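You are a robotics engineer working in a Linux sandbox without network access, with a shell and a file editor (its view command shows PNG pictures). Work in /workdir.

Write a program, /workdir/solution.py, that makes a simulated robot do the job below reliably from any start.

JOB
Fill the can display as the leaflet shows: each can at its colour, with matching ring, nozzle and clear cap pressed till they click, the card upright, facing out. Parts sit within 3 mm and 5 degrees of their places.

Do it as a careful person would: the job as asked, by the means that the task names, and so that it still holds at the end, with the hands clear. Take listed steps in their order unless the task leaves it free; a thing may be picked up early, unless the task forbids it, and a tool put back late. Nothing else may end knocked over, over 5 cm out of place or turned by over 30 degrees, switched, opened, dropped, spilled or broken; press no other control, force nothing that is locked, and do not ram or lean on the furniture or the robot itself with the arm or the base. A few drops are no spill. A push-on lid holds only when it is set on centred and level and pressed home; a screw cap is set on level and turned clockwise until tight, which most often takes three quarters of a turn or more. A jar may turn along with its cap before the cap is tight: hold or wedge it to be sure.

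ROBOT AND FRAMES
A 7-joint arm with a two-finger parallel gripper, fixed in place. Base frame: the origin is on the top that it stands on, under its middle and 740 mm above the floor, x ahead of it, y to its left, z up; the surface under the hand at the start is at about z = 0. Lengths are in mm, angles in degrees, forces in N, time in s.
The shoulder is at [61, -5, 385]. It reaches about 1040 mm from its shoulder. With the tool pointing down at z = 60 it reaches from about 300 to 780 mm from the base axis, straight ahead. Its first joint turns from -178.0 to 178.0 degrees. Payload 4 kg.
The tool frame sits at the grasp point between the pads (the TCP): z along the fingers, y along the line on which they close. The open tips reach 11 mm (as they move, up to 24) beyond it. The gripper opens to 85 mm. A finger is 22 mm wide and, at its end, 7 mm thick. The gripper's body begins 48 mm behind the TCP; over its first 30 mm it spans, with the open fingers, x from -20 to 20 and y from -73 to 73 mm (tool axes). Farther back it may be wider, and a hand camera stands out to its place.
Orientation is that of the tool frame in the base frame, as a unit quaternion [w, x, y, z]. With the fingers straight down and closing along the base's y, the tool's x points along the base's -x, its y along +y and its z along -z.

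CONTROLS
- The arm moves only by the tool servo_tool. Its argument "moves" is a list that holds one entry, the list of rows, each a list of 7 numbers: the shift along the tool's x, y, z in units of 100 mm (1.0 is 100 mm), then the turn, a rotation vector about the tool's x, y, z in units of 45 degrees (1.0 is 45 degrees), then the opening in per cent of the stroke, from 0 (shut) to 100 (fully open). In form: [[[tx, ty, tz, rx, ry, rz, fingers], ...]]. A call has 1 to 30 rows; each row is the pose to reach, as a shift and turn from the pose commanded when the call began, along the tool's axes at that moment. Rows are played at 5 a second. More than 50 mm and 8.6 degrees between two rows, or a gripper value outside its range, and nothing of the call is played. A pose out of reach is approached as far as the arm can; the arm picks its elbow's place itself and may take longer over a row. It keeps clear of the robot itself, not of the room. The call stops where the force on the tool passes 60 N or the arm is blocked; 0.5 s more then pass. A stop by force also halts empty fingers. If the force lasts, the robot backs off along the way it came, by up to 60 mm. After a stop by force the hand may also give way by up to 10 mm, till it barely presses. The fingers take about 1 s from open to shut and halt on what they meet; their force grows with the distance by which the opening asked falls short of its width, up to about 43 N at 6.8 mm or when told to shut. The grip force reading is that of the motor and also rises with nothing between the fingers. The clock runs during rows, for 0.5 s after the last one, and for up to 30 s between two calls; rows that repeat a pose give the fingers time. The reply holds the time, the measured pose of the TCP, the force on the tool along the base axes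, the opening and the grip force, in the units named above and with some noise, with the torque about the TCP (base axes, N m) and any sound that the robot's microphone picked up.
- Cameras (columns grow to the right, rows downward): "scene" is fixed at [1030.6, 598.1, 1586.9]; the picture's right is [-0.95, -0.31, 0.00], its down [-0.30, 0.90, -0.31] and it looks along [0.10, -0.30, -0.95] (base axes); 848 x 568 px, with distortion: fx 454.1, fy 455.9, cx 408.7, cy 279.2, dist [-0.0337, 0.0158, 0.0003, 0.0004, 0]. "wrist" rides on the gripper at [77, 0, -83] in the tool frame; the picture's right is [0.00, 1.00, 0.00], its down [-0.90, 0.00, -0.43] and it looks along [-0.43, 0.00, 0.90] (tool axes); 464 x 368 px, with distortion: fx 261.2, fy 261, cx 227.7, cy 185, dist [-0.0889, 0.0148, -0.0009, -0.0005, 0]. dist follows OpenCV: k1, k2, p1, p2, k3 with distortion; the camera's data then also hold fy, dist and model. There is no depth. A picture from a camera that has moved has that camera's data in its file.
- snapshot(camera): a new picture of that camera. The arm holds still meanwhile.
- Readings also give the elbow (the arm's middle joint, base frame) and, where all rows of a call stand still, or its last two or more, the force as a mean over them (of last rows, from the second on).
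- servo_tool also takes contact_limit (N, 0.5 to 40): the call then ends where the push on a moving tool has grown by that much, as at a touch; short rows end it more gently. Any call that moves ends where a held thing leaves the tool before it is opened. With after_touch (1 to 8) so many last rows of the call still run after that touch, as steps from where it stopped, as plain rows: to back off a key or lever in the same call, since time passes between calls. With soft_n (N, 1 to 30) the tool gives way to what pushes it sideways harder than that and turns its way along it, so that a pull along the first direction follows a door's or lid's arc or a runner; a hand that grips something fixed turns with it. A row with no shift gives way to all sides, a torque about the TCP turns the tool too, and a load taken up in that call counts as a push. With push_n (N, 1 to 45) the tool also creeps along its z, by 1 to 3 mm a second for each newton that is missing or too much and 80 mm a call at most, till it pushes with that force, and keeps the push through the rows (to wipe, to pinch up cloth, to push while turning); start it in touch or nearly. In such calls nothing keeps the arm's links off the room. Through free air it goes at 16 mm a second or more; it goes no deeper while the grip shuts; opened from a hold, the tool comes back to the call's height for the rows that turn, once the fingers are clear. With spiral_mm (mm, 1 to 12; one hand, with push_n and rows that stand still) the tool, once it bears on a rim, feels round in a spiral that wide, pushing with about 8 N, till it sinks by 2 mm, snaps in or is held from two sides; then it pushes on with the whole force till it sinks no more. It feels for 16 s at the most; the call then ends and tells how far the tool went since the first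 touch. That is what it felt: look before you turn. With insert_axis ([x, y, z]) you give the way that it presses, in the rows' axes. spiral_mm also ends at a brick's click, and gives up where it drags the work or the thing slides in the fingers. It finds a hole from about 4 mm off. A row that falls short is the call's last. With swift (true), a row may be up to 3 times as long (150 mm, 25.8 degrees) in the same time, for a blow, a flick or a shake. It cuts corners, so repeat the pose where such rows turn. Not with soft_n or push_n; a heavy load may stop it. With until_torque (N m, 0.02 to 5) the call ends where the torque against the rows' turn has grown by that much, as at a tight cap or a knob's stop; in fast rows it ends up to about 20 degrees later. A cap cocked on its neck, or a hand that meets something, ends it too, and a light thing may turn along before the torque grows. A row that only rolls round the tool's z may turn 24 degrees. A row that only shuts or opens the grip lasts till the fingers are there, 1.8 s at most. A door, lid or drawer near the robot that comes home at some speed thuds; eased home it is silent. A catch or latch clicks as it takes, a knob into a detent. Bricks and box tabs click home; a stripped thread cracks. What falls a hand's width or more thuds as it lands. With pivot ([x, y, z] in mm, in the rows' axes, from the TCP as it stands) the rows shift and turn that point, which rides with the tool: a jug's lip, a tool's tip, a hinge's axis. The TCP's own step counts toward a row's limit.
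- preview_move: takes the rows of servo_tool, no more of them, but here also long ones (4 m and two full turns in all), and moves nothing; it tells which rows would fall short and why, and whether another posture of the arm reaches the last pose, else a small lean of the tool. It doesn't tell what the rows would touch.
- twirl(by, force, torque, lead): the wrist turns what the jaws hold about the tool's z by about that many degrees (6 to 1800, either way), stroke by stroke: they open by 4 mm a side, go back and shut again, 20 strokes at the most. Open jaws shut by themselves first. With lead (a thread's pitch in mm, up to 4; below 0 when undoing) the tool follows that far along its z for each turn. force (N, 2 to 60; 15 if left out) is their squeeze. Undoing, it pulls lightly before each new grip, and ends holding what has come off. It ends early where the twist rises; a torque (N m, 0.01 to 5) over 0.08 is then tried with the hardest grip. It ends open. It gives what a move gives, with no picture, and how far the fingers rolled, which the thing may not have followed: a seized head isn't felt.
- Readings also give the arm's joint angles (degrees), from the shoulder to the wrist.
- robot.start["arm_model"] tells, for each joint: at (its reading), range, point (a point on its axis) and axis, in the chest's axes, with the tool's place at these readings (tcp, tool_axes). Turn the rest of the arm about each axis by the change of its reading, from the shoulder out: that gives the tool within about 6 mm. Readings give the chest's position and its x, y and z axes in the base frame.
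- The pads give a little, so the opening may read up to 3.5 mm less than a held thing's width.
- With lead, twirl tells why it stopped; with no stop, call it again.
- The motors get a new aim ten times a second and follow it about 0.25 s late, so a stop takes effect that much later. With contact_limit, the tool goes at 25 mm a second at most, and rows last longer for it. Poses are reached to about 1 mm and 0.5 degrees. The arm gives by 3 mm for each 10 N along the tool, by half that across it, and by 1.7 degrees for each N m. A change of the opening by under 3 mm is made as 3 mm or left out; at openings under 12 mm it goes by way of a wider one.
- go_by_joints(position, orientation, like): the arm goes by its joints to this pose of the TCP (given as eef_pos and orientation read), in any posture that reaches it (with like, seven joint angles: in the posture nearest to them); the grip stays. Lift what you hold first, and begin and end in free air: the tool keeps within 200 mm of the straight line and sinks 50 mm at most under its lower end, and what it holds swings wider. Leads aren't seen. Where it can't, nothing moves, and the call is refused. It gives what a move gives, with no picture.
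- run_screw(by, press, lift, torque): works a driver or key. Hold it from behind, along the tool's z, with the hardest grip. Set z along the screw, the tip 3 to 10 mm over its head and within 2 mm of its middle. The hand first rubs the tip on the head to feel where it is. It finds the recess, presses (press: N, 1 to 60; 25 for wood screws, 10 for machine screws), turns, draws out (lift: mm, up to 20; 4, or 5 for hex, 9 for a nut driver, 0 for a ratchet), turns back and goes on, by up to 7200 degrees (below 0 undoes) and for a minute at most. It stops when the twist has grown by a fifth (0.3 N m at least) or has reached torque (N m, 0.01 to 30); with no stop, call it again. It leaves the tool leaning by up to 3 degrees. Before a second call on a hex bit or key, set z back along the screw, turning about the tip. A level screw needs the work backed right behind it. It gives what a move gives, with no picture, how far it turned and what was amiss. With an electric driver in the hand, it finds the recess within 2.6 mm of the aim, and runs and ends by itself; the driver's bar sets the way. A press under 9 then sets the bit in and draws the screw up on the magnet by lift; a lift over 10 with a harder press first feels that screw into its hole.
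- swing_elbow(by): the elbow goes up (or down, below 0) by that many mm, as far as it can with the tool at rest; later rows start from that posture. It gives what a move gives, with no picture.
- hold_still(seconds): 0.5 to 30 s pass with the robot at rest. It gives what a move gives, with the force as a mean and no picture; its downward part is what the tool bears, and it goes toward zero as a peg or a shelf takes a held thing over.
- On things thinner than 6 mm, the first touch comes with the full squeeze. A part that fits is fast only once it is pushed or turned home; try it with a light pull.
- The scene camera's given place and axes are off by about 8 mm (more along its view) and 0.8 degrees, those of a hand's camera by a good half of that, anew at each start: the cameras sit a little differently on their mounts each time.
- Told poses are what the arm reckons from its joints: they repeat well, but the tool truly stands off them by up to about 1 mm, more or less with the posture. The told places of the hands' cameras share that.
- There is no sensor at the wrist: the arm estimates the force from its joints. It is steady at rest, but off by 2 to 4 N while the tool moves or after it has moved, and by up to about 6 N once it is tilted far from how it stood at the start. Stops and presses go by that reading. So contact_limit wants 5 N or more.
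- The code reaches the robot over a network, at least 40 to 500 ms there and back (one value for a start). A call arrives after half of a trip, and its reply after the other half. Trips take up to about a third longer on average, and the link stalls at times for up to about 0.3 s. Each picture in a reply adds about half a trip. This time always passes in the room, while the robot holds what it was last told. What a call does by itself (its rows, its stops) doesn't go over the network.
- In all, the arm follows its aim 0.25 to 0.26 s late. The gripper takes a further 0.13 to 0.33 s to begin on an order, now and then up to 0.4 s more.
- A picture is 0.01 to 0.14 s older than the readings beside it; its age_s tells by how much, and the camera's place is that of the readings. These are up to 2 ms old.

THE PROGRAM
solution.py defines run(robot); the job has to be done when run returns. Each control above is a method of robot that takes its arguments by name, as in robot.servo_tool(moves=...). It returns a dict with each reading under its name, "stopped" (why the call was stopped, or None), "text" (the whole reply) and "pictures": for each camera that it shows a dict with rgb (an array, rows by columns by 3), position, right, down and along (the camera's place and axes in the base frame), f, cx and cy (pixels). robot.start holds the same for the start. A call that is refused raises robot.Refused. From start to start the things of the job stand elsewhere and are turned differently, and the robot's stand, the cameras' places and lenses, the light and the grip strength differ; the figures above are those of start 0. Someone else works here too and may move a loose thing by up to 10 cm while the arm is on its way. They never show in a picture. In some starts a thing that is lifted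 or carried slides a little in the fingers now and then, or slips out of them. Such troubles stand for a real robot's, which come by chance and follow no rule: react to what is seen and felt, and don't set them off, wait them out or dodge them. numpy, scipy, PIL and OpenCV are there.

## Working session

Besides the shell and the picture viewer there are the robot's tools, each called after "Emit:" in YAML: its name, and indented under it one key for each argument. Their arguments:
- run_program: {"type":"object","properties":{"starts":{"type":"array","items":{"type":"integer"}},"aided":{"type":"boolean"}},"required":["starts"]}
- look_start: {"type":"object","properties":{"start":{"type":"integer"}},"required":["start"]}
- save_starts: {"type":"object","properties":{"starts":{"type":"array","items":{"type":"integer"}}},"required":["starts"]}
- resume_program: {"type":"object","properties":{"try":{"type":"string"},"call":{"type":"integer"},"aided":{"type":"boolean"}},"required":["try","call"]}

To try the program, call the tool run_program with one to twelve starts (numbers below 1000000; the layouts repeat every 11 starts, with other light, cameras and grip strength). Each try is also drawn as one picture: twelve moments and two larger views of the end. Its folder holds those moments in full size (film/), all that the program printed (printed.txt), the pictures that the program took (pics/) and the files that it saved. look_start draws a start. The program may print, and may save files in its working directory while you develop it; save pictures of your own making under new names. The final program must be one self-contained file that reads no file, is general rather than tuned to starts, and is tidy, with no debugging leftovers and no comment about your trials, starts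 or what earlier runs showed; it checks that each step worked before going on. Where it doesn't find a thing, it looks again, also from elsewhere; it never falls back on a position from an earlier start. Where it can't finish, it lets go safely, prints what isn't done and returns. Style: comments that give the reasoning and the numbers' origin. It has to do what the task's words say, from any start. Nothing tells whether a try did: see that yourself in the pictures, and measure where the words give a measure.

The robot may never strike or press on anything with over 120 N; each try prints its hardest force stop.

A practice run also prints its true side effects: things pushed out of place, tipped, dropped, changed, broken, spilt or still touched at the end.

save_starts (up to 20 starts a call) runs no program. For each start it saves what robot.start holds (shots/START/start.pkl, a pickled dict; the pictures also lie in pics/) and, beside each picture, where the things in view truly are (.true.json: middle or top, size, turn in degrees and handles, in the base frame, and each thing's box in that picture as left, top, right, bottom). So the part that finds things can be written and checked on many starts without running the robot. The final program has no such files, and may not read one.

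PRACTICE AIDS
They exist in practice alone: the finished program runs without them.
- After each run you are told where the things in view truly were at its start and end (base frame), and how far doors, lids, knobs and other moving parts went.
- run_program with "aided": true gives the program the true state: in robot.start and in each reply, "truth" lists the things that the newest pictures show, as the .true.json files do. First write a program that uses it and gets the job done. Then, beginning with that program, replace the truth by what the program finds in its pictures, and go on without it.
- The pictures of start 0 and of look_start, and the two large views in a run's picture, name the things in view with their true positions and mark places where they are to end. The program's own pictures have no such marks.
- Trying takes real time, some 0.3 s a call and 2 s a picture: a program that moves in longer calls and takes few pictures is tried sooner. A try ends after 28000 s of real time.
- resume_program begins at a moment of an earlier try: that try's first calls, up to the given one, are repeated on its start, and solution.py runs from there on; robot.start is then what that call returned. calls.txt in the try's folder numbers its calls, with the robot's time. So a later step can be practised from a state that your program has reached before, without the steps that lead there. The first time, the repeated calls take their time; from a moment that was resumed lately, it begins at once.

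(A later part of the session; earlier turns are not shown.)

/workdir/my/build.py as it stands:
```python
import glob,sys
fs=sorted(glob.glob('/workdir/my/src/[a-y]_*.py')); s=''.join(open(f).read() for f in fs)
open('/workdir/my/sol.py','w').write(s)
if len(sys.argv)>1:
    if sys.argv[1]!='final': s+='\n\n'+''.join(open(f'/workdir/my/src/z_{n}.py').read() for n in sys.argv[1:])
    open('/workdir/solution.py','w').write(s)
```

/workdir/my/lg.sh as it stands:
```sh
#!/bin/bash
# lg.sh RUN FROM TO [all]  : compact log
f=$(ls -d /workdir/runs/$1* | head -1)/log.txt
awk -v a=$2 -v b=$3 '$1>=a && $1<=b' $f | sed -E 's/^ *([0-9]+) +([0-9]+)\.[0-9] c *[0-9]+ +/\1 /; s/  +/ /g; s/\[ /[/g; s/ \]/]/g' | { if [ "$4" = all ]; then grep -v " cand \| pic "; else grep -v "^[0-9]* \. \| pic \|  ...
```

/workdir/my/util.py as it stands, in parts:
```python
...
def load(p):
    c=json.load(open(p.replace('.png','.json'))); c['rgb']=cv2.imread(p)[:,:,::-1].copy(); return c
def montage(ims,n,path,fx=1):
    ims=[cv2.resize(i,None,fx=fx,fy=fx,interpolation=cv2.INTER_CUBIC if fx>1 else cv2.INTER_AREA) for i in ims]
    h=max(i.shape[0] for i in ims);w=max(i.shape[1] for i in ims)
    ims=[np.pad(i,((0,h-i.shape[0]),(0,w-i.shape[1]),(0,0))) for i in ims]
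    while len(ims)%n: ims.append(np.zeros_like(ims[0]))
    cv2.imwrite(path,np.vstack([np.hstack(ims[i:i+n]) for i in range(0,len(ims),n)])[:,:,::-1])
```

```bash
cd /workdir; my/lg.sh 014_start0 269 381; echo; my/lg.sh 014_start7 62 101
```

```text
269 display True holder [505.5 115.4 15.] t0 y-30 ERR [0.5 1.4 0.] tilt 0/0 dyaw-0.4 pres 1.00 0.24 ['green can [545.5 112.6 70.5] t0 y-30 ERR [0.5 0.6 -0.5] tilt 0/0']
269 #### PART nozzle red
269 > pick nozzle
270 > inspect nozzle
275 = nozzle [373.8 412.7 16.] t0 y-3 ERR [-126.2 -2.3 -0.] tilt 0/0 pres [0.67, 0.98]
275 take c0.3 [373.8 412.7 35.] lean0 head-124 q [53. 52. 0. 92. 0. 37. 3.]
278 place nozzle [374.3 412.8 16.] t0 y-3 ERR [-125.7 -2.2 -0.] tilt 0/0 pres 0.62 1.00
281 !! TROUBLE the nozzle is no longer where it was
282 > pick nozzle
283 > inspect nozzle
287 = nozzle [373.8 412.7 16.] t0 y-3 ERR [-126.2 -2.3 0.] tilt 0/0 pres [0.66, 0.73]
287 take c0.3 [373.8 412.7 35.] lean0 head-132 q [53. 52. 0. 92. -0. 37. -4.]
290 place nozzle [374. 412.4 16.] t0 y-3 ERR [-126. -2.6 0.] tilt 0/0 pres 0.64 1.00
293 !! TROUBLE the nozzle is no longer where it was
294 > pick nozzle
295 > inspect nozzle
299 = nozzle [374. 412.5 16.] t0 y1 ERR [-126. -2.5 -0.] tilt 0/0 pres [0.68, 0.7]
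299 take c0.3 [374. 412.5 35.] lean0 head-130 q [53. 52. 0. 92. -0. 37. -2.]
302 place nozzle [374.2 412.7 16.] t0 y2 ERR [-125.8 -2.3 -0.] tilt 0/0 pres 0.63 1.00
305 place nozzle [374.2 412. 16.] t0 y1 ERR [-125.8 -3. -0.] tilt 0/0 pres 0.40 1.00
307 took [-0.1 -0. 26.6] pitch -179.8
308 > deliver nozzle
308 bring True [421.5 185.8 152.6] lean0 head-150 q [27. 29. 0. 111. 0. 41. 2.]
311 gripfit [-0. 0.] p0 s0 | [-0.1 -31.8] p0 s0 | [-21. -28.1] p-0 s0 | [-17.4 -25.2] p-16 s0
311 grip [-0.1 -0. 26.6] pitch -179.8 nozzle [421.2 185.8 187.1] t0 y-150 ERR [-78.8 -229.2 171.1] tilt 0/0
311 display True holder [505.8 115.4 15.] t0 y-30 ERR [0.8 1.4 0.] tilt 0/0 dyaw-0.2 pres 1.00 0.25 ['red can [421.3 185.4 70.5] t0 y-30 ERR [0.3 0.4 -0.5] tilt 0/0']
311 > insert nozzle
313 gripfit [-0. 0.] p0 s7 | [-0. -37.] p0 s55 | [-13.2 -13.1] p0 s45 | [-12.8 -11.2] p-5 s54
313 grip [0. 0. 63.6] pitch -179.8 nozzle [420.9 185.6 109.2] t0 y-150 ERR [-79.1 -229.4 93.2] tilt 0/0
313 display True holder [505.6 115.5 15.] t0 y-30 ERR [0.6 1.5 -0.] tilt 0/0 dyaw-0.2 pres 1.00 0.17 ['red can [421.2 185.5 70.5] t0 y-30 ERR [0.2 0.5 -0.5] tilt 0/0']
329 pressed False
329 > leave nozzle
331 > press_home nozzle
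340 pressed True
343 display True holder [505.7 115.2 15.] t0 y-30 ERR [0.7 1.2 0.] tilt 0/0 dyaw-0.4 pres 1.00 0.30 ['red can [421.6 185.6 70.5] t0 y-30 ERR [-0.4 0.6 -0.5] tilt 0/0']
343 #### PART nozzle yellow
343 > pick nozzle
344 > inspect nozzle
349 = nozzle [499.5 416. 16.] t0 y-1 ERR [-0.5 1. 0.] tilt 0/0 pres [0.61, 1.0]
349 take c1.0 [493.6 414.6 35.] lean0 head-166 q [44. 59. 0. 71. 0. 49. -30.]
352 place nozzle [499.5 415.6 16.] t0 y-1 ERR [-0.5 0.6 -0.] tilt 0/0 pres 0.73 1.00
355 place nozzle [499.7 415.7 16.] t0 y-1 ERR [-0.3 0.7 0.] tilt 0/0 pres 0.79 1.00
357 took [6.8 -0. 26.6] pitch -179.8
358 > deliver nozzle
358 bring True [477.1 147.4 152.6] lean0 head-165 q [19. 32. 0. 104. -0. 44. -5.]
361 gripfit [0. 0.] p0 s68 | [-0. -11.] p-0 s168 | [-2.1 -6.6] p-0 s157 | [0.2 -10.2] p-11 s197
361 grip [6.7 -0. 36.8] pitch 169.1 nozzle [484.5 149.6 176.1] t11 y-166 ERR [1.5 1.6 -9.9] tilt 11/0
361 bring False [197.1 528.5 34.8] lean11 head-59 q [71. 51. 0. 94. -18. 29. 66.]
364 gripfit [0. 0.] p0 s81 | [0. -0.1] p-0 s82 | [5.5 1.8] p-0 s153 | [6.8 -1.2] p-15 s138
364 grip [1.6 -0. 34.] pitch 169.1 nozzle [192.5 536. 61.7] t0 y-58 ERR [0.5 -1. -8.3] tilt 0/11
364 > set_down nozzle
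368 > pick nozzle
369 > inspect nozzle
373 = nozzle [187.9 543.4 8.] t0 y0 ERR [-1.1 0.4 0.] tilt 0/0 pres [0.8, 1.0]
373 take c0.3 [187.9 543.4 27.] lean0 head-97 q [77. 56. 0. 82. -0. 42. 6.]
377 place nozzle [187.8 543.5 8.] t0 y1 ERR [-1.2 0.5 0.] tilt 0/0 pres 0.55 1.00
380 !! TROUBLE the nozzle is no longer where it was
380 Traceback (most recent call last):
380 END

62 display True holder [384.3 344.2 15.] t0 y71 ERR [0.3 0.2 -0.] tilt 0/0 dyaw0.1 pres 1.00 0.71 ['green can [379.2 384.6 70.5] t0 y71 ERR [0.2 0.6 -0.5] tilt 0/0']
62 #### PART red can red
62 > pick red can
63 > inspect red can
69 = red can [281.3 -119.9 22.5] t90 y-179 ERR [0.3 -0.9 0.5] tilt 90/90 pres [0.75, 0.75]
69 take c3.5 [281.4 -121.9 27.9] lean40 head-269 q [-55. 53. 0. 117. -28. 49. -7.]
72 place red can [281. -119.3 22.5] t90 y-179 ERR [0. -0.3 0.5] tilt 90/90 pres 0.63 1.00
75 !! TROUBLE the red can is no longer where it was
76 > pick red can
77 > inspect red can
82 = red can [281.4 -119.8 22.5] t90 y-179 ERR [0.4 -0.8 0.5] tilt 90/90 pres [0.7, 0.73]
82 take c3.5 [281.5 -121.8 27.9] lean40 head-269 q [-55. 53. 0. 117. -29. 49. -7.]
85 place red can [281. -119.7 22.5] t90 y-179 ERR [0. -0.7 0.5] tilt 90/90 pres 0.61 1.00
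88 !! TROUBLE the red can is no longer where it was
89 > pick red can
90 > inspect red can
95 = red can [281.2 -119.7 22.5] t90 y1 ERR [0.2 -0.7 0.5] tilt 90/90 pres [0.7, 0.73]
95 take c3.5 [281.2 -121.7 27.9] lean40 head-269 q [-55. 53. 0. 117. -29. 49. -7.]
98 place red can [280.9 -119.6 22.5] t90 y1 ERR [-0.1 -0.6 0.5] tilt 90/90 pres 0.64 1.00
101 !! TROUBLE the red can is no longer where it was
101 Traceback (most recent call last):
101 END
```

```bash
cd /workdir/my; python ov.py 014_start0 269-345 4 z
```

```text
(no output)
```

View /workdir/my/a.png

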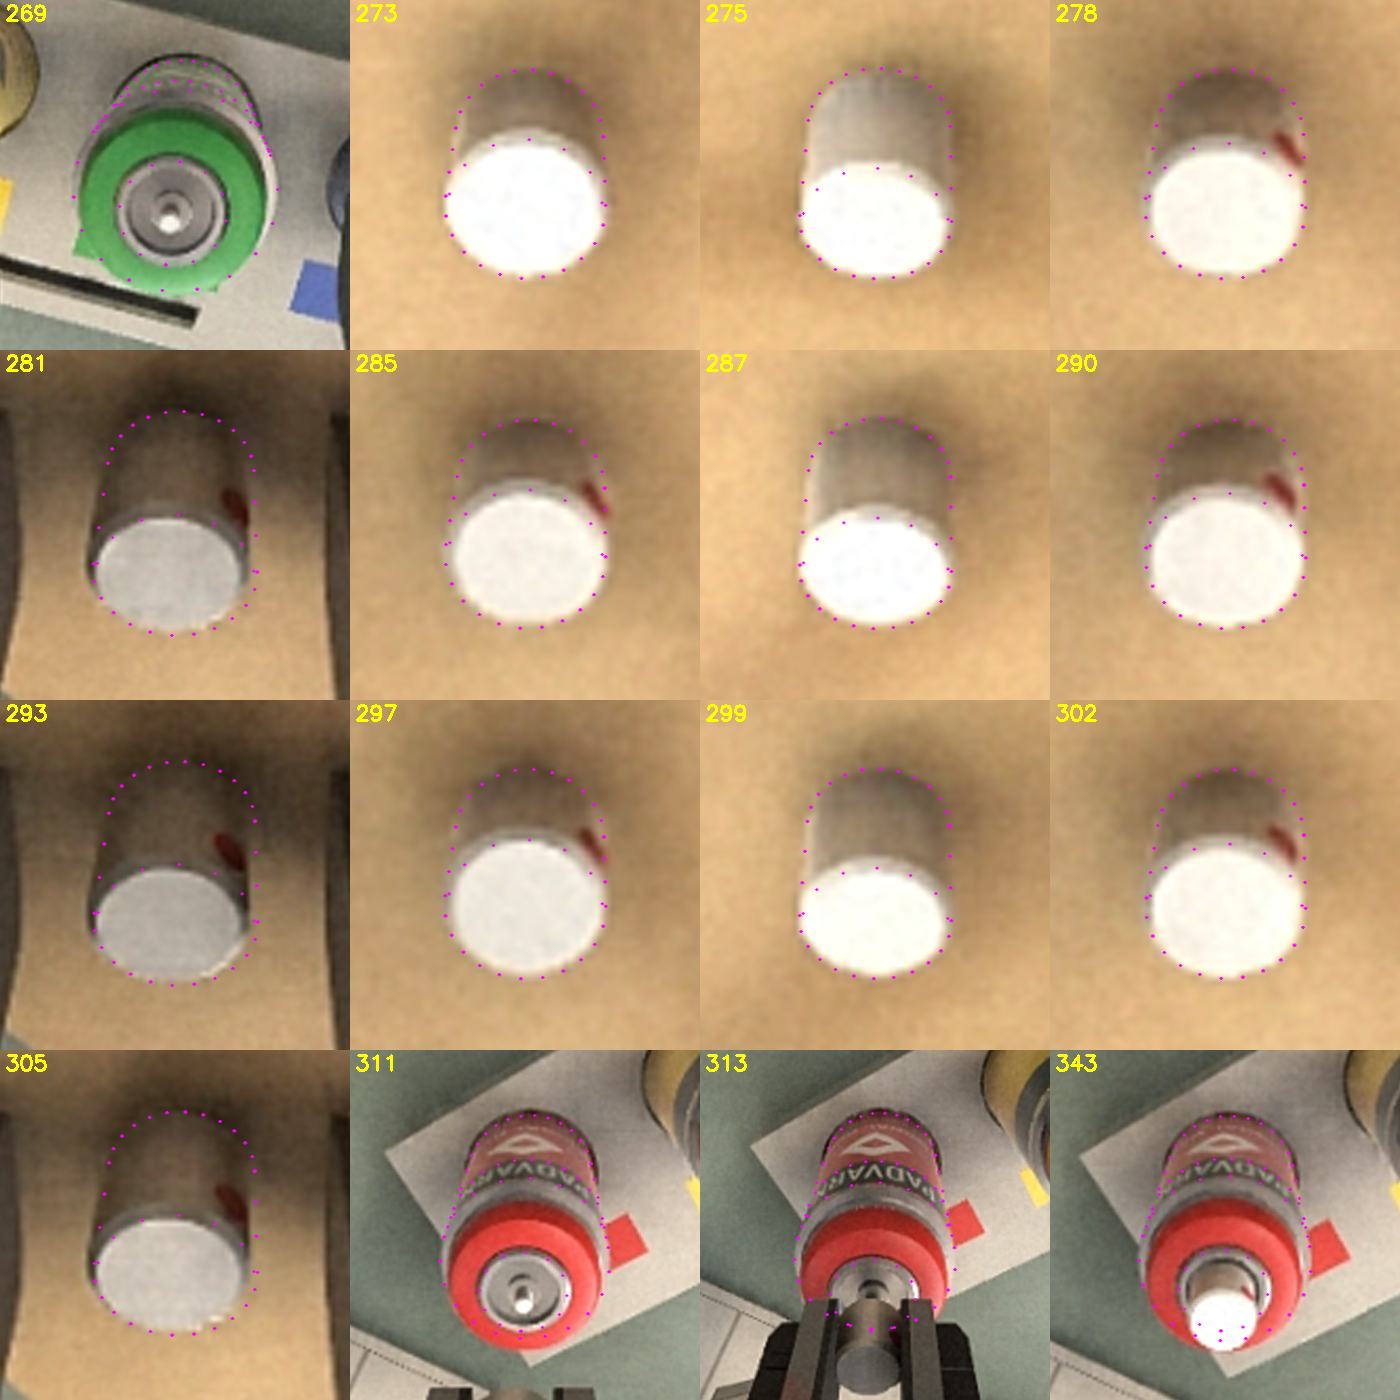

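```bash
cd /workdir/my; python ov.py 014_start0 281,311,313,355,361,364,380,373,377 3; cp a.png b.png; python ov.py 014_start7 67,69,72,75 2
```

```text
Traceback (most recent call last):
  File "/workdir/my/ov.py", line 25, in <module>
    st=S[n]; sc=restore(st); v=getview(d,n,sc,st)
       ~^^^
KeyError: 67
```

View /workdir/my/b.png

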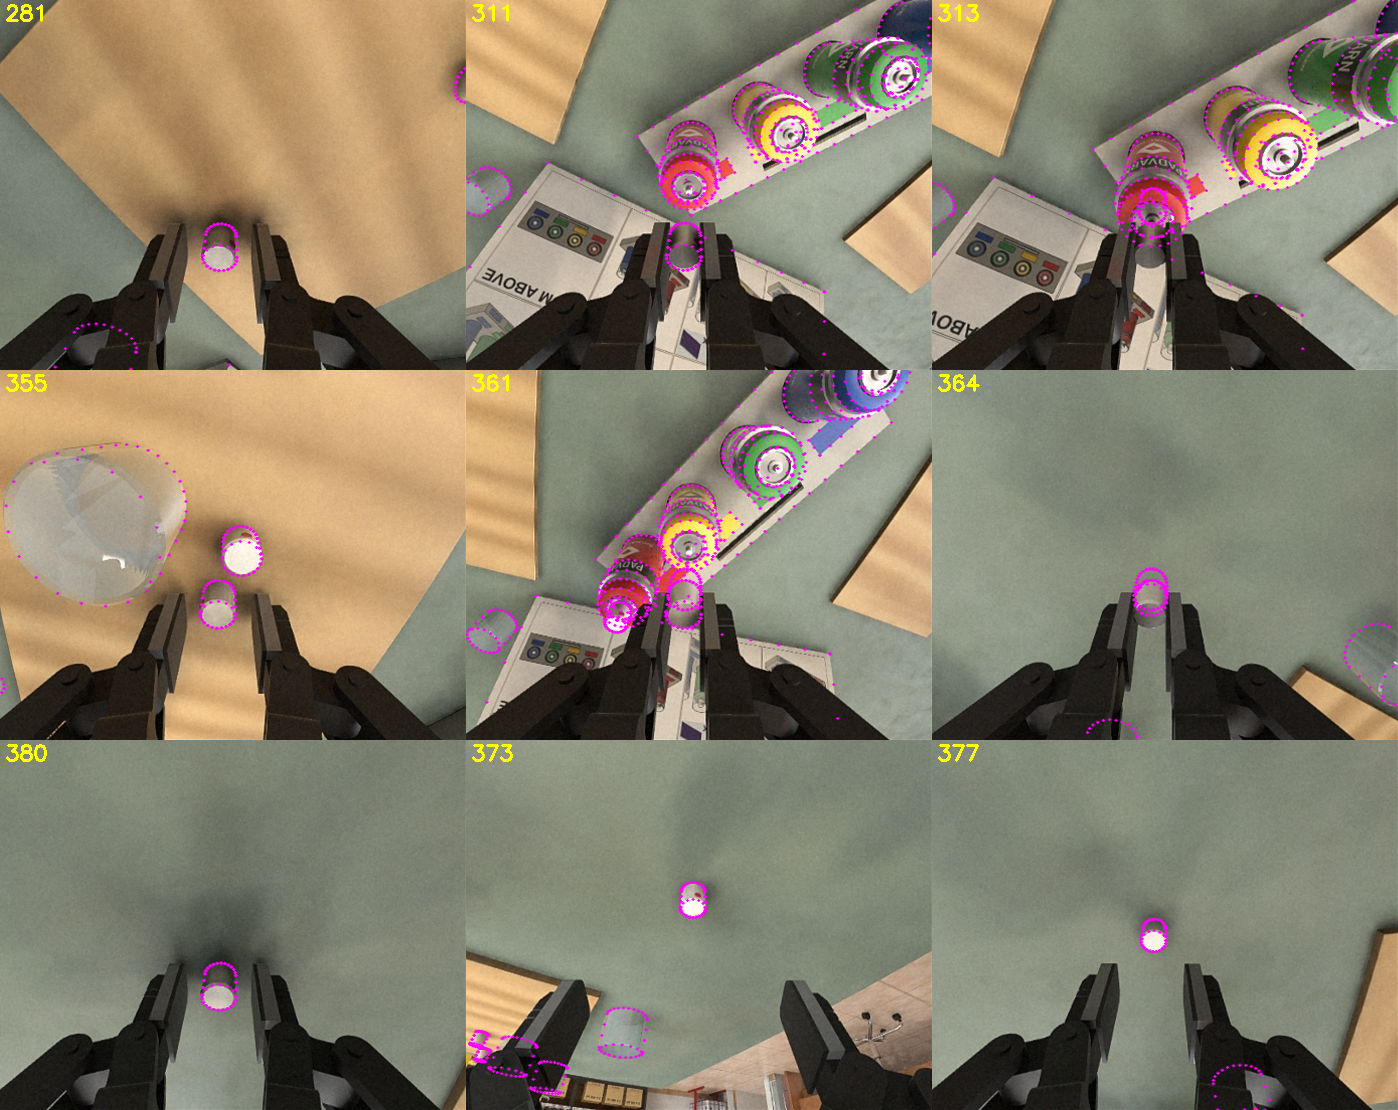

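View /workdir/my/a.png

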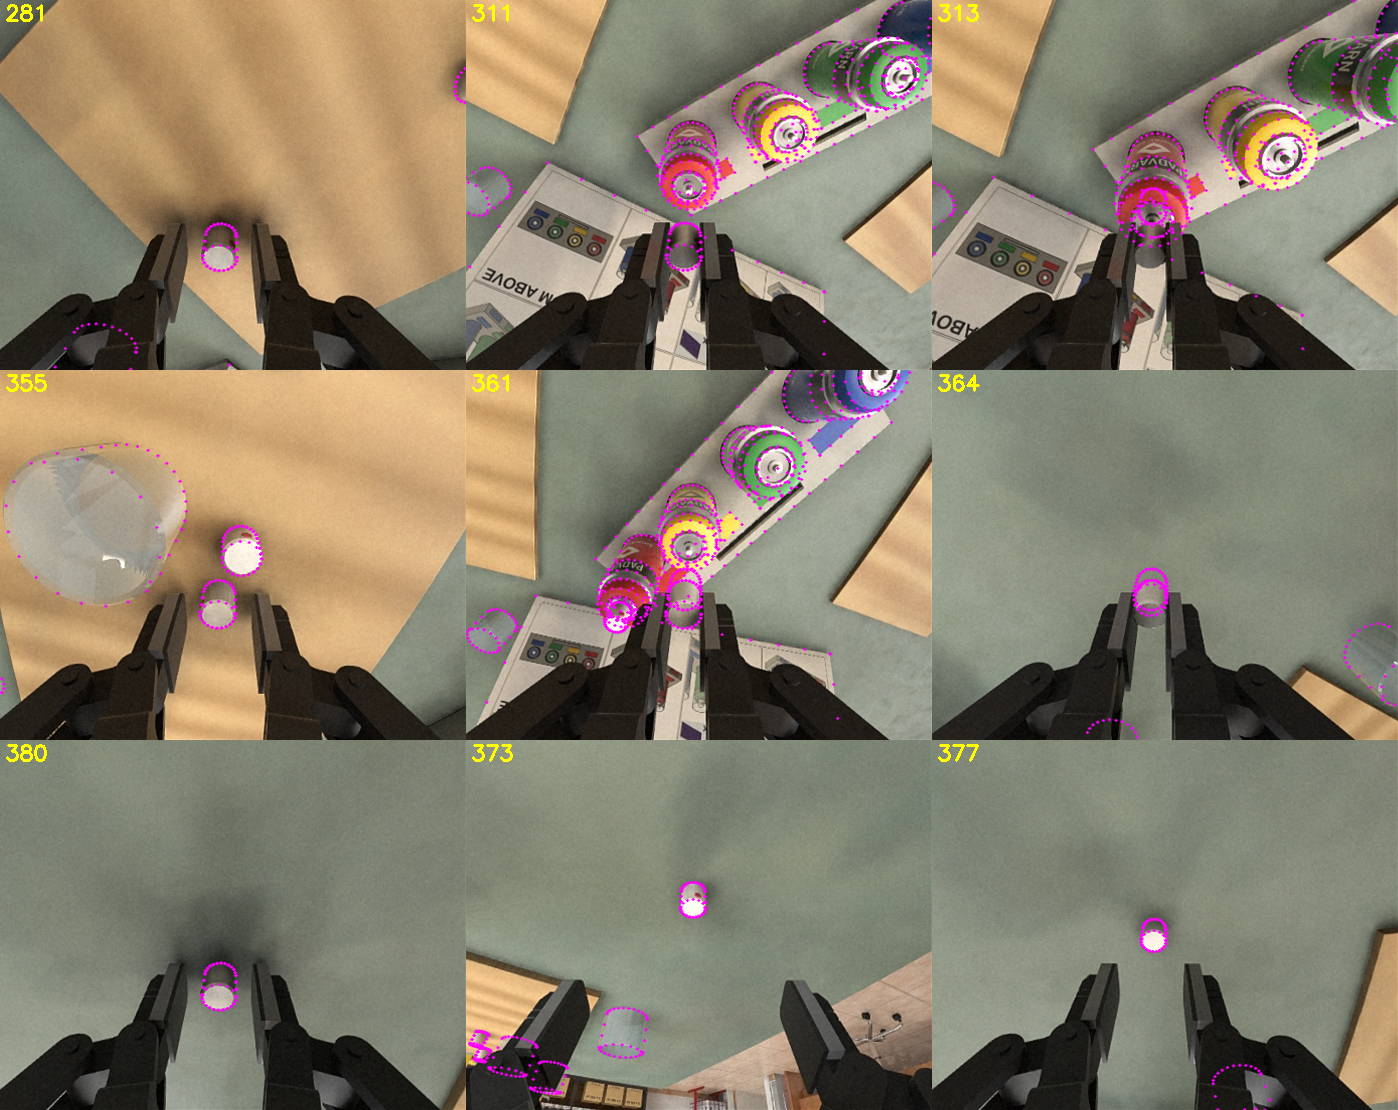

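```bash
cd /workdir/my; python ov.py 014_start7 69,72,75 3; python - <<'E'
import json,glob
for s in range(11):
    d=json.load(open(glob.glob(f'/workdir/shots/{s}/pics/*scene.true.json')[0]))
    th=d['things'] if isinstance(d,dict) else d
    if s==0: print(d.keys() if isinstance(d,dict) else '', [t['name'] for t in th])
E
grep -n -B3 -A6 "blocked\|TROUBLE" /workdir/runs/014_start5/log.txt | cut -c1-220 | head -40; grep -n "go_by" /workdir/runs/014_start1/log.txt | cut -c1-220 | head -16
```

```text
dict_keys(['time_s', 'things']) ['can display holder', 'red pocket can', 'yellow pocket can', 'green pocket can', 'blue pocket can', 'display card', 'red colour ring', 'spray nozzle', 'clear overcap', 'yellow colour ring', 'spray nozzle', 'clear overcap', 'green colour ring', 'spray nozzle', 'clear overcap', 'blue colour ring']
18-  16   24.3 c   1    pic 16
19-  17   26.6 c   1    . go_by   [217.6 494.3 386. ] F [ 1.1 -0.6  1.5] op 85.1 g 0.1 q [ 72   8   0 117   1  14   0]  
20-  18   26.6 c   1    pic 18
21:  19   28.4 c   1    . go_by   [213.6 475.9 379.3] F [1.1 0.7 0.7] op 85.1 g 0.0 q [ 71   7  -1 117   0  19   0] the arm was blocked; the commanded pose is now the measured one 
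22:  19   28.4 c   1    !! TROUBLE the arm did not get through (the arm was blocked; the commanded pose is now the measured one)
23-  19   28.4 c   1  END
5:   3   11.7 c   0    . go_by   [389.3  17.3 423.7] F [ 0.1 -0.4 -0.3] op 85.2 g 0.1 q [  4  -4   1 108   0  66   0]  
7:   5   14.3 c   0    . go_by   [ 345.7 -165.   423.4] F [ 0.4  0.2 -0.1] op 85.2 g 0.1 q [-31  -4   0 108   0  66   0]  
9:   7   16.8 c   0    . go_by   [ 209.6 -293.7  423.4] F [ 0.4  0.4 -0.2] op 85.2 g 0.0 q [-64  -4  -1 108   0  65   1]  
11:   9   20.5 c   0    . go_by   [ 424.7 -365.   386. ] F [-1.5  0.  -0.4] op 85.2 g 0.0 q [-46   8  -1 117  -1  15   1]  
13:  11   22.9 c   1    . go_by   [ 558.  -133.4  386.8] F [-1.  -1.3 -1.8] op 85.2 g 0.0 q [-17   8  -2 117   2  15  -2]  
15:  13   25.4 c   1    . go_by   [558.3 133.5 386.1] F [ 0.4 -2.3 -1.9] op 85.2 g 0.2 q [ 14   8  -1 117   1  15  -1]  
17:  15   27.9 c   1    . go_by   [424.4 364.6 386.6] F [ 1.  -0.2 -1.7] op 85.2 g 0.0 q [ 43   8  -3 117   3  15  -3]  
19:  17   30.4 c   1    . go_by   [218.8 493.8 387. ] F [ 1.  -1.   0.2] op 85.2 g 0.0 q [ 70   8  -3 117   4  15  -4]  
```

View /workdir/my/a.png

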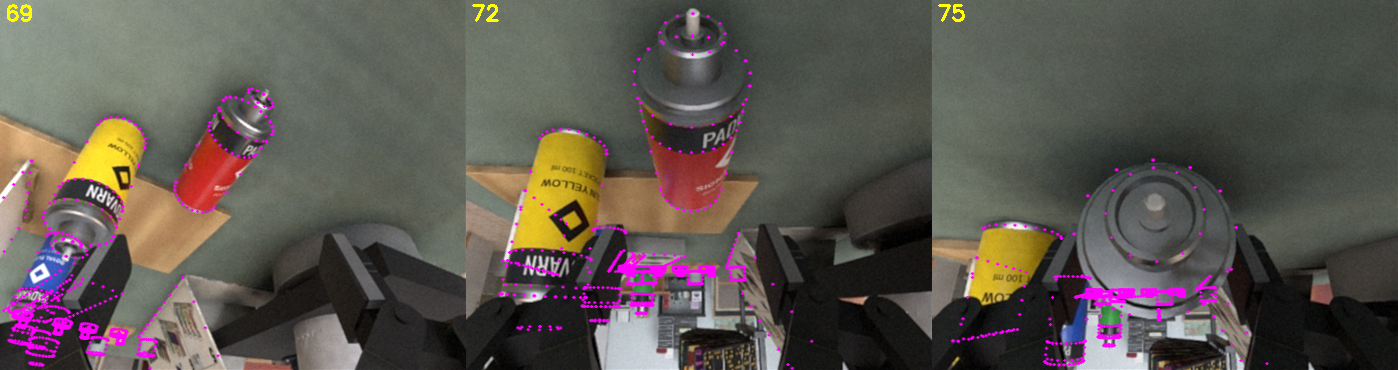

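```bash
cd /workdir/my; python - <<'E'
from off import *
import pickle
ims=[]
for s in range(11):
    im=cv2.imread(glob.glob(f'/workdir/shots/{s}/pics/*scene.png')[0])[...,::-1].copy()
    im=cv2.resize(im,(565,378),interpolation=cv2.INTER_AREA); cv2.putText(im,str(s),(5,25),0,1,(255,255,0),2); ims.append(im)
montage(ims,3,'a.png')
E
cat off.py | head -50
```

```text
import sys,glob,json,time,os,subprocess; sys.path.insert(0,'/workdir/my')
os.environ['OMP_NUM_THREADS']=os.environ['OPENBLAS_NUM_THREADS']='1'
import cv2; cv2.setNumThreads(1)
subprocess.run([sys.executable,'/workdir/my/build.py'])
from sol import *
from util import load,montage
np.set_printoptions(suppress=True,precision=1,linewidth=170)
def truth(s): return json.load(open(f'/workdir/shots/{s%11}/pics/000_scene.true.json'))['things']
def mkview(cam,f,op=85):
    v=View(cam,load(f),op); v.name=f; return v
def overlay(v,things,k=1.,mask=None,box=None,size=None):
    box=box or (0,0); size=size or (int(464*k),int(368*k))
    rgb=v.rgb if mask is None else np.uint8(v.rgb*(.55+.45*mask[...,None]))
    im=cv2.warpAffine(rgb,np.array([[k,0,-k*box[0]],[0,k,-k*box[1]]],float),size,flags=cv2.INTER_CUBIC)
    for t in things:
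        if t.T is None: continue
        e=apply(inv(t.T),v.T[None,:3,3])
        for P,c in (t.outline(e) if hasattr(t,'outline') else [(rectangle(0,0,*t.size,(12,12)),0)]):
            for p in (v.pixels(apply(t.T,P.reshape(-1,3)))-box)*k:
                if abs(p).max()<3000: cv2.circle(im,(int(p[0]*8),int(p[1]*8)),7,(255,0,255) if c else (0,255,255),-1,cv2.LINE_AA,3)
    return im
def zoom(v,t,others=(),mask=None,px=380):
    a=v.pixels(apply(t.T,t.skin())); c=(a.min(0)+a.max(0))/2; h=(a.max(0)-a.min(0)).max()/2*1.3+6
    return overlay(v,[t,*others],px/2/h,mask,tuple(c-h),(px,px))
def errs(sc,s):
    out=[]
    for t in truth(s):
        n=t['name'].replace(' pocket','').replace(' colour','').replace('spray ','').replace('clear over','').replace('can display ','').replace('display ','')
        c=[p for p in sc.known() if p.name==n]
        if not c: out.append(f'{n} MISSING'); continue
        p=min(c,key=lambda p:norm(p.centre-t['centre'])); e=norm(p.centre-t['centre']); dt=angle_from_up(p.T[:3,2])-t['tilt']
        dy=(np.degrees(np.arctan2(p.T[1,0],p.T[0,0]))-t['yaw']+180)%360-180 if not p.round else 0
        if e>3 or abs(dt)>4 or abs(dy)>2: out.append(f'{n} {p.centre-t["centre"]} dt{dt:.0f} dy{dy:.0f}')
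    return out
```

View /workdir/my/a.png

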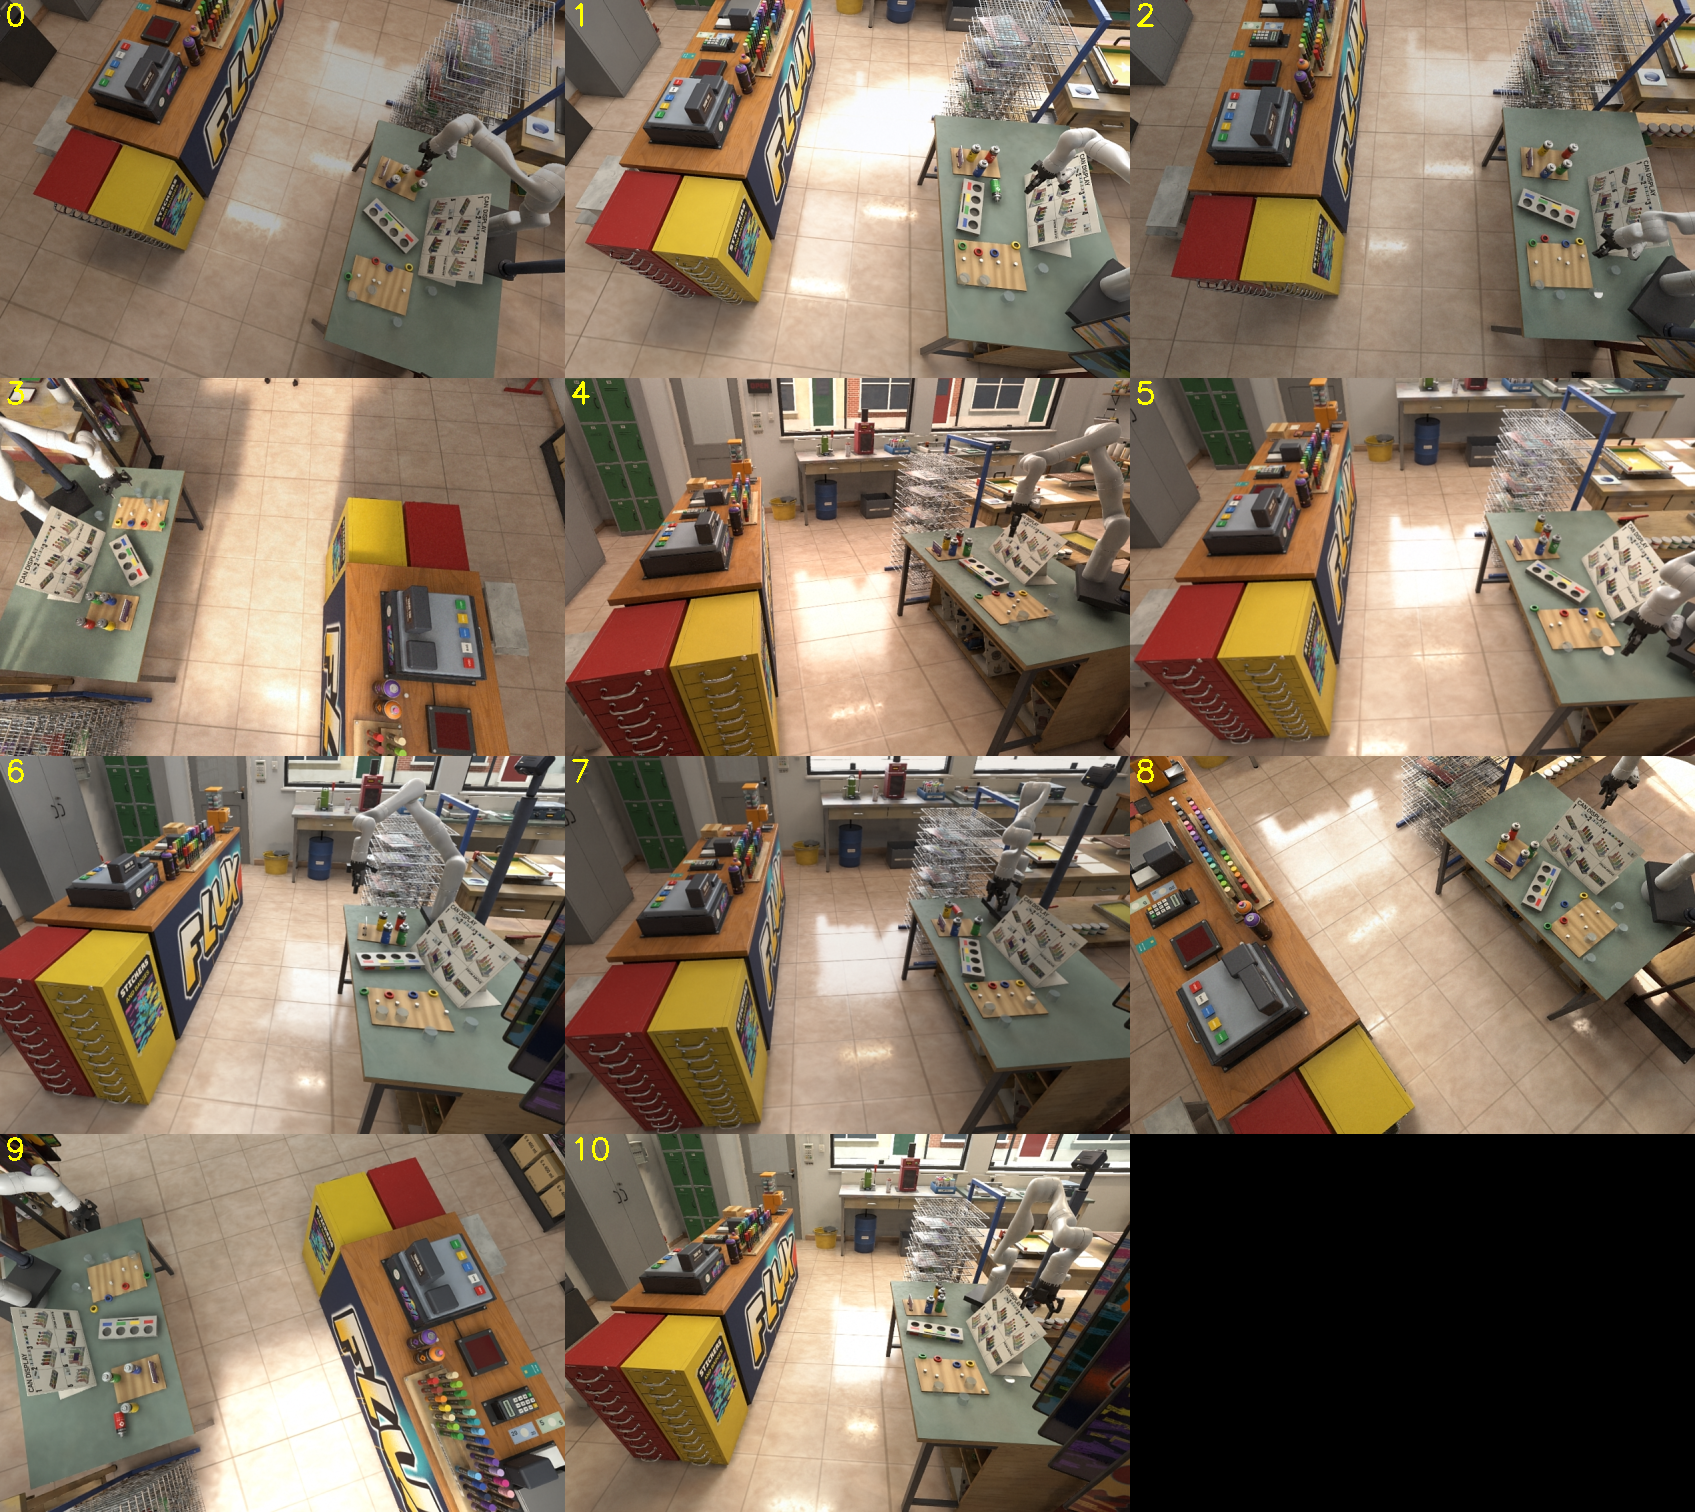

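```bash
cd /workdir/my; cat dry.py; cat lay.py | head -30; python - <<'E'
from ov import *
for s in range(11):
    L=pickle.load(open(f'lay{s}.pkl','rb'))
    tb=L['table'] if isinstance(L,dict) else L.table
    r=cv2.minAreaRect(np.float32(tb)); print(s, cv2.boxPoints(r).round().tolist())
E
cat /workdir/runs/014_start1/printed.txt | tail -5
```

```text
# dry run of the motion logic with a kinematic robot and perfect sight: python dry.py layouts...
from off import *
import sol,pickle,traceback
class Fake:
    class Refused(Exception): pass
    def __init__(s):
        s.q=np.array([-16.9,36,0,88,0,56,-15.]); s.T=forward(s.q)[0]; s.op=85.; s.t=0; s.calls=0; s.pics=0; s.start=s.reply(); s.mingap=99; s.arm=None
    def reply(s,stopped=None):
        *xyz,w=Rotation.from_matrix(s.T[:3,:3]).as_quat(); s.calls+=1
        return {'orientation':[w,*xyz],'eef_pos':s.T[:3,3].copy(),'joint angles':s.q.copy(),'opening':s.op,'force':[0,0,0],'stopped':stopped,'time':s.t}
    def go_by_joints(s,position,orientation,like):
        s.t+=2+abs(np.array(like)-s.q).max()/35; s.q=np.array(like); s.T=forward(s.q)[0]; return s.reply()
    def servo_tool(s,moves,**k):
        rows=np.array(moves[0]); assert len(rows)<=30; T0=s.T; last=np.zeros(7); s.t+=len(rows)*.2+.8
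        for r in rows:
            assert norm(r[:3]-last[:3])<=.5 and norm(r[3:6]-last[3:6])*45<=8.6,(r,last); last=r
            s.T=T0@pose(r[:3]*100,spin(r[3:6]*45))
            lo,hi=sol.JOINT_LOW,sol.JOINT_HIGH; sol.JOINT_LOW=np.array([-178,-125,-180,0,-180,-119,-180]); sol.JOINT_HIGH=np.array([178,125,180,146,180,119,180])
            both=postures(s.T); sol.JOINT_LOW,sol.JOINT_HIGH=lo,hi
            d=np.nan_to_num(abs(both-s.q).max(1),nan=999)
            if d.min()>40: print('   servo out of reach',s.T[:3,3],s.q,d.min())
            else: s.q=both[d.argmin()]
        s.op=max(r[6]*.85,s.block)
        return s.reply()
    block=0
    def snapshot(s,camera):
        s.pics+=1; C=s.T@CAMERA
        return {'pictures':{'wrist':dict(rgb=np.full((368,464,3),100,np.uint8),position=C[:3,3],right=C[:3,0],down=C[:3,1],along=C[:3,2],f=261,cx=228,cy=185)}}
def layout(s):
    sc=pickle.load(open(f'/workdir/my/lay{s}.pkl','rb'))
    extra={6:[(195,639,16),(127,694,19.5)],7:[(204,618,16),(118,642,19.5)]}.get(s)
    tr=truth(s)
    for p in sc.parts:
        L=[t for t in tr if t['name'].replace(' pocket','').replace(' colour','').replace('spray ','').replace('clear over','').replace('display ','')==p.name]
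        twins=[q for q in sc.parts if q.name==p.name]
        if len(twins)>1:
            if not extra: continue
            i=twins.index(p); c=L[i]['centre'] if i<3 else extra[p.name=='cap']
            p.T=pose(np.array(c)-p.height/2*Z)
        elif L[0]['tilt']==0 and p.round: p.T=pose(np.array(L[0]['centre'])-p.height/2*Z)
    for p in sc.parts:
        if p.name=='cap' and angle_from_up(p.T[:3,2])<8: p.T=pose(p.centre-p.height/2*Z)
    return sc
def one(s,verbose=False):
    r=Fake(); j=Job(r); sc=layout(s); vars(j.scene).update(vars(sc)); sc=j.scene; arm=j.arm; out=[]; t0=time.time()
    sc.scorer=lambda *a:lambda P,mm:np.ones(len(P)); sc.fit=lambda *a,**k:0; sc.presence=lambda *a:(1,1); sc.locate=lambda *a,**k:0; sc.gone=lambda *a:False; sc.settle=lambda *a:0
    for n in ('upright','face_card'): setattr(sc,n,lambda *a:0)
    def survey(): arm.rise(150); arm.unknown_below=0
    j.survey=survey
    def feel(T):
        arm.follow([shifted(T,6*Z) if arm.load else T],step=4); return bool(arm.load)
    arm.feel=feel; arm.press=lambda f:True
    tk,rl=arm.take,arm.release
    lean=lambda:'%.0f'%angle_from_up(-arm.T[:3,2])
    gap=lambda p:'g%.0f'%arm.clearance(arm.joints[None],None,False,**j.planner.surroundings(p,arm.T@arm.grip))[0]
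    def take(p): r.block=p.width-1; tk(p); out.append(f'[{p.name.replace(" ","")[:1]}{p.name.split()[-1][:3]} L{lean()} h{np.degrees(np.arctan2(arm.T[1,1],arm.T[0,1]))-90:.0f} {gap(p)}')
    def release(*a): p=arm.load; r.block=0; rl(*a); out.append(f'L{lean()} {gap(p)}'+(']' if norm(p.T[:3,3]-sc.home(p)[:3,3])<5 else ' SETDOWN]'))
    arm.take,arm.release=take,release
    import io,contextlib
    b=io.StringIO()
    try:
        with contextlib.redirect_stdout(b): j.fill()
    except Exception as e: out.append('\nFAIL '+(str(e) if isinstance(e,Trouble) else traceback.format_exc()[-700:]))
    print(s,'calls',r.calls,'pics',r.pics,'sim %.0f cpu %.0f'%(r.t,time.time()-t0),' '.join(o for a,b in zip(out[::2],out[1::2]+['']) for o in (a,b) if verbose or 'SETD' in b or 'FAIL' in a or 'car' in a or max(int(x.split('L')[1].split()[0]) for x in (a,b))>25 or min(int(x.split(' g')[-1].split()[0].strip(']')) for x in (a,b))<12)[:900],'\n',b.getvalue()[:300],flush=True)
if __name__=='__main__':
    from multiprocessing import Pool
    with Pool(2) as P: P.map(one,[int(a) for a in sys.argv[1:]],1)
import sys,glob; sys.path.insert(0,'/workdir/my')
from util import *
ims=[]
for s in range(11):
    c=load(f'shots/{s}/pics/000_scene.png')
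    x,y=np.meshgrid(np.arange(1050,-150,-3.),np.arange(900,-900,-3.),indexing='ij')
    uv=proj(c,np.stack([x,y,x*0],-1)).reshape(*x.shape,2).astype(np.float32)
    im=cv2.remap(c['rgb'],uv[...,0],uv[...,1],cv2.INTER_CUBIC); im=np.clip(im*(130/np.mean(im[100:300,200:400])),0,255).astype(np.uint8)
    cv2.putText(im,str(s),(10,40),0,1.3,(255,255,0),3); cv2.circle(im,(300,330),5,(255,0,0),-1); cv2.circle(im,(300,330),240,(255,0,0),1)
    ims.append(im)
    T=json.load(open(f'shots/{s}/pics/000_scene.true.json'))['things']
    print(s,' '.join('%s(%d,%d,%d%s%s)'%(''.join(w[0] for w in t['name'].split()),*t['centre'],';y%d'%t['yaw'] if 'display' in t['name'] else '',';t%d'%t['tilt'] if t['tilt'] else '') for t in T))
montage(ims,3,'my/a.png')
0 [[-116.0, -502.0], [694.0, -502.0], [694.0, 764.0], [-116.0, 764.0]]
1 [[-227.0, 68.0], [666.0, -816.0], [1231.0, -245.0], [337.0, 639.0]]
2 [[-220.0, 65.0], [664.0, -830.0], [1236.0, -266.0], [352.0, 629.0]]
3 [[-350.0, 200.0], [523.0, -673.0], [1087.0, -109.0], [214.0, 764.0]]
4 [[-292.0, 140.0], [592.0, -753.0], [1161.0, -190.0], [276.0, 703.0]]
5 [[-228.0, 73.0], [669.0, -813.0], [1230.0, -245.0], [334.0, 641.0]]
6 [[-230.0, -304.0], [544.0, -304.0], [544.0, 956.0], [-230.0, 956.0]]
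7 [[-230.0, -298.0], [544.0, -298.0], [544.0, 962.0], [-230.0, 962.0]]
8 [[-221.0, 65.0], [670.0, -826.0], [1240.0, -256.0], [349.0, 635.0]]
9 [[-290.0, 140.0], [601.0, -751.0], [1165.0, -187.0], [274.0, 704.0]]
10 [[-398.0, -100.0], [172.0, -670.0], [1060.0, 218.0], [490.0, 788.0]]
Stopped: the arm did not get through (None).
Not done: red can, yellow can, green can, blue can, red ring, yellow ring, green ring, blue ring, nozzle, nozzle, nozzle, nozzle, cap, cap, cap, cap, card.
```

```bash
cd /workdir/my; python - <<'E'
from ov import *
ims=[]
for r in ('014_start5','014_start1'):
    fs=sorted(glob.glob(f'/workdir/runs/{r}/pics/*wrist.png'))
    for f in fs[-3:]:
        ims.append(cv2.imread(f)[...,::-1].copy())
montage(ims,3,'a.png')
E
```

```text
(no output)
```

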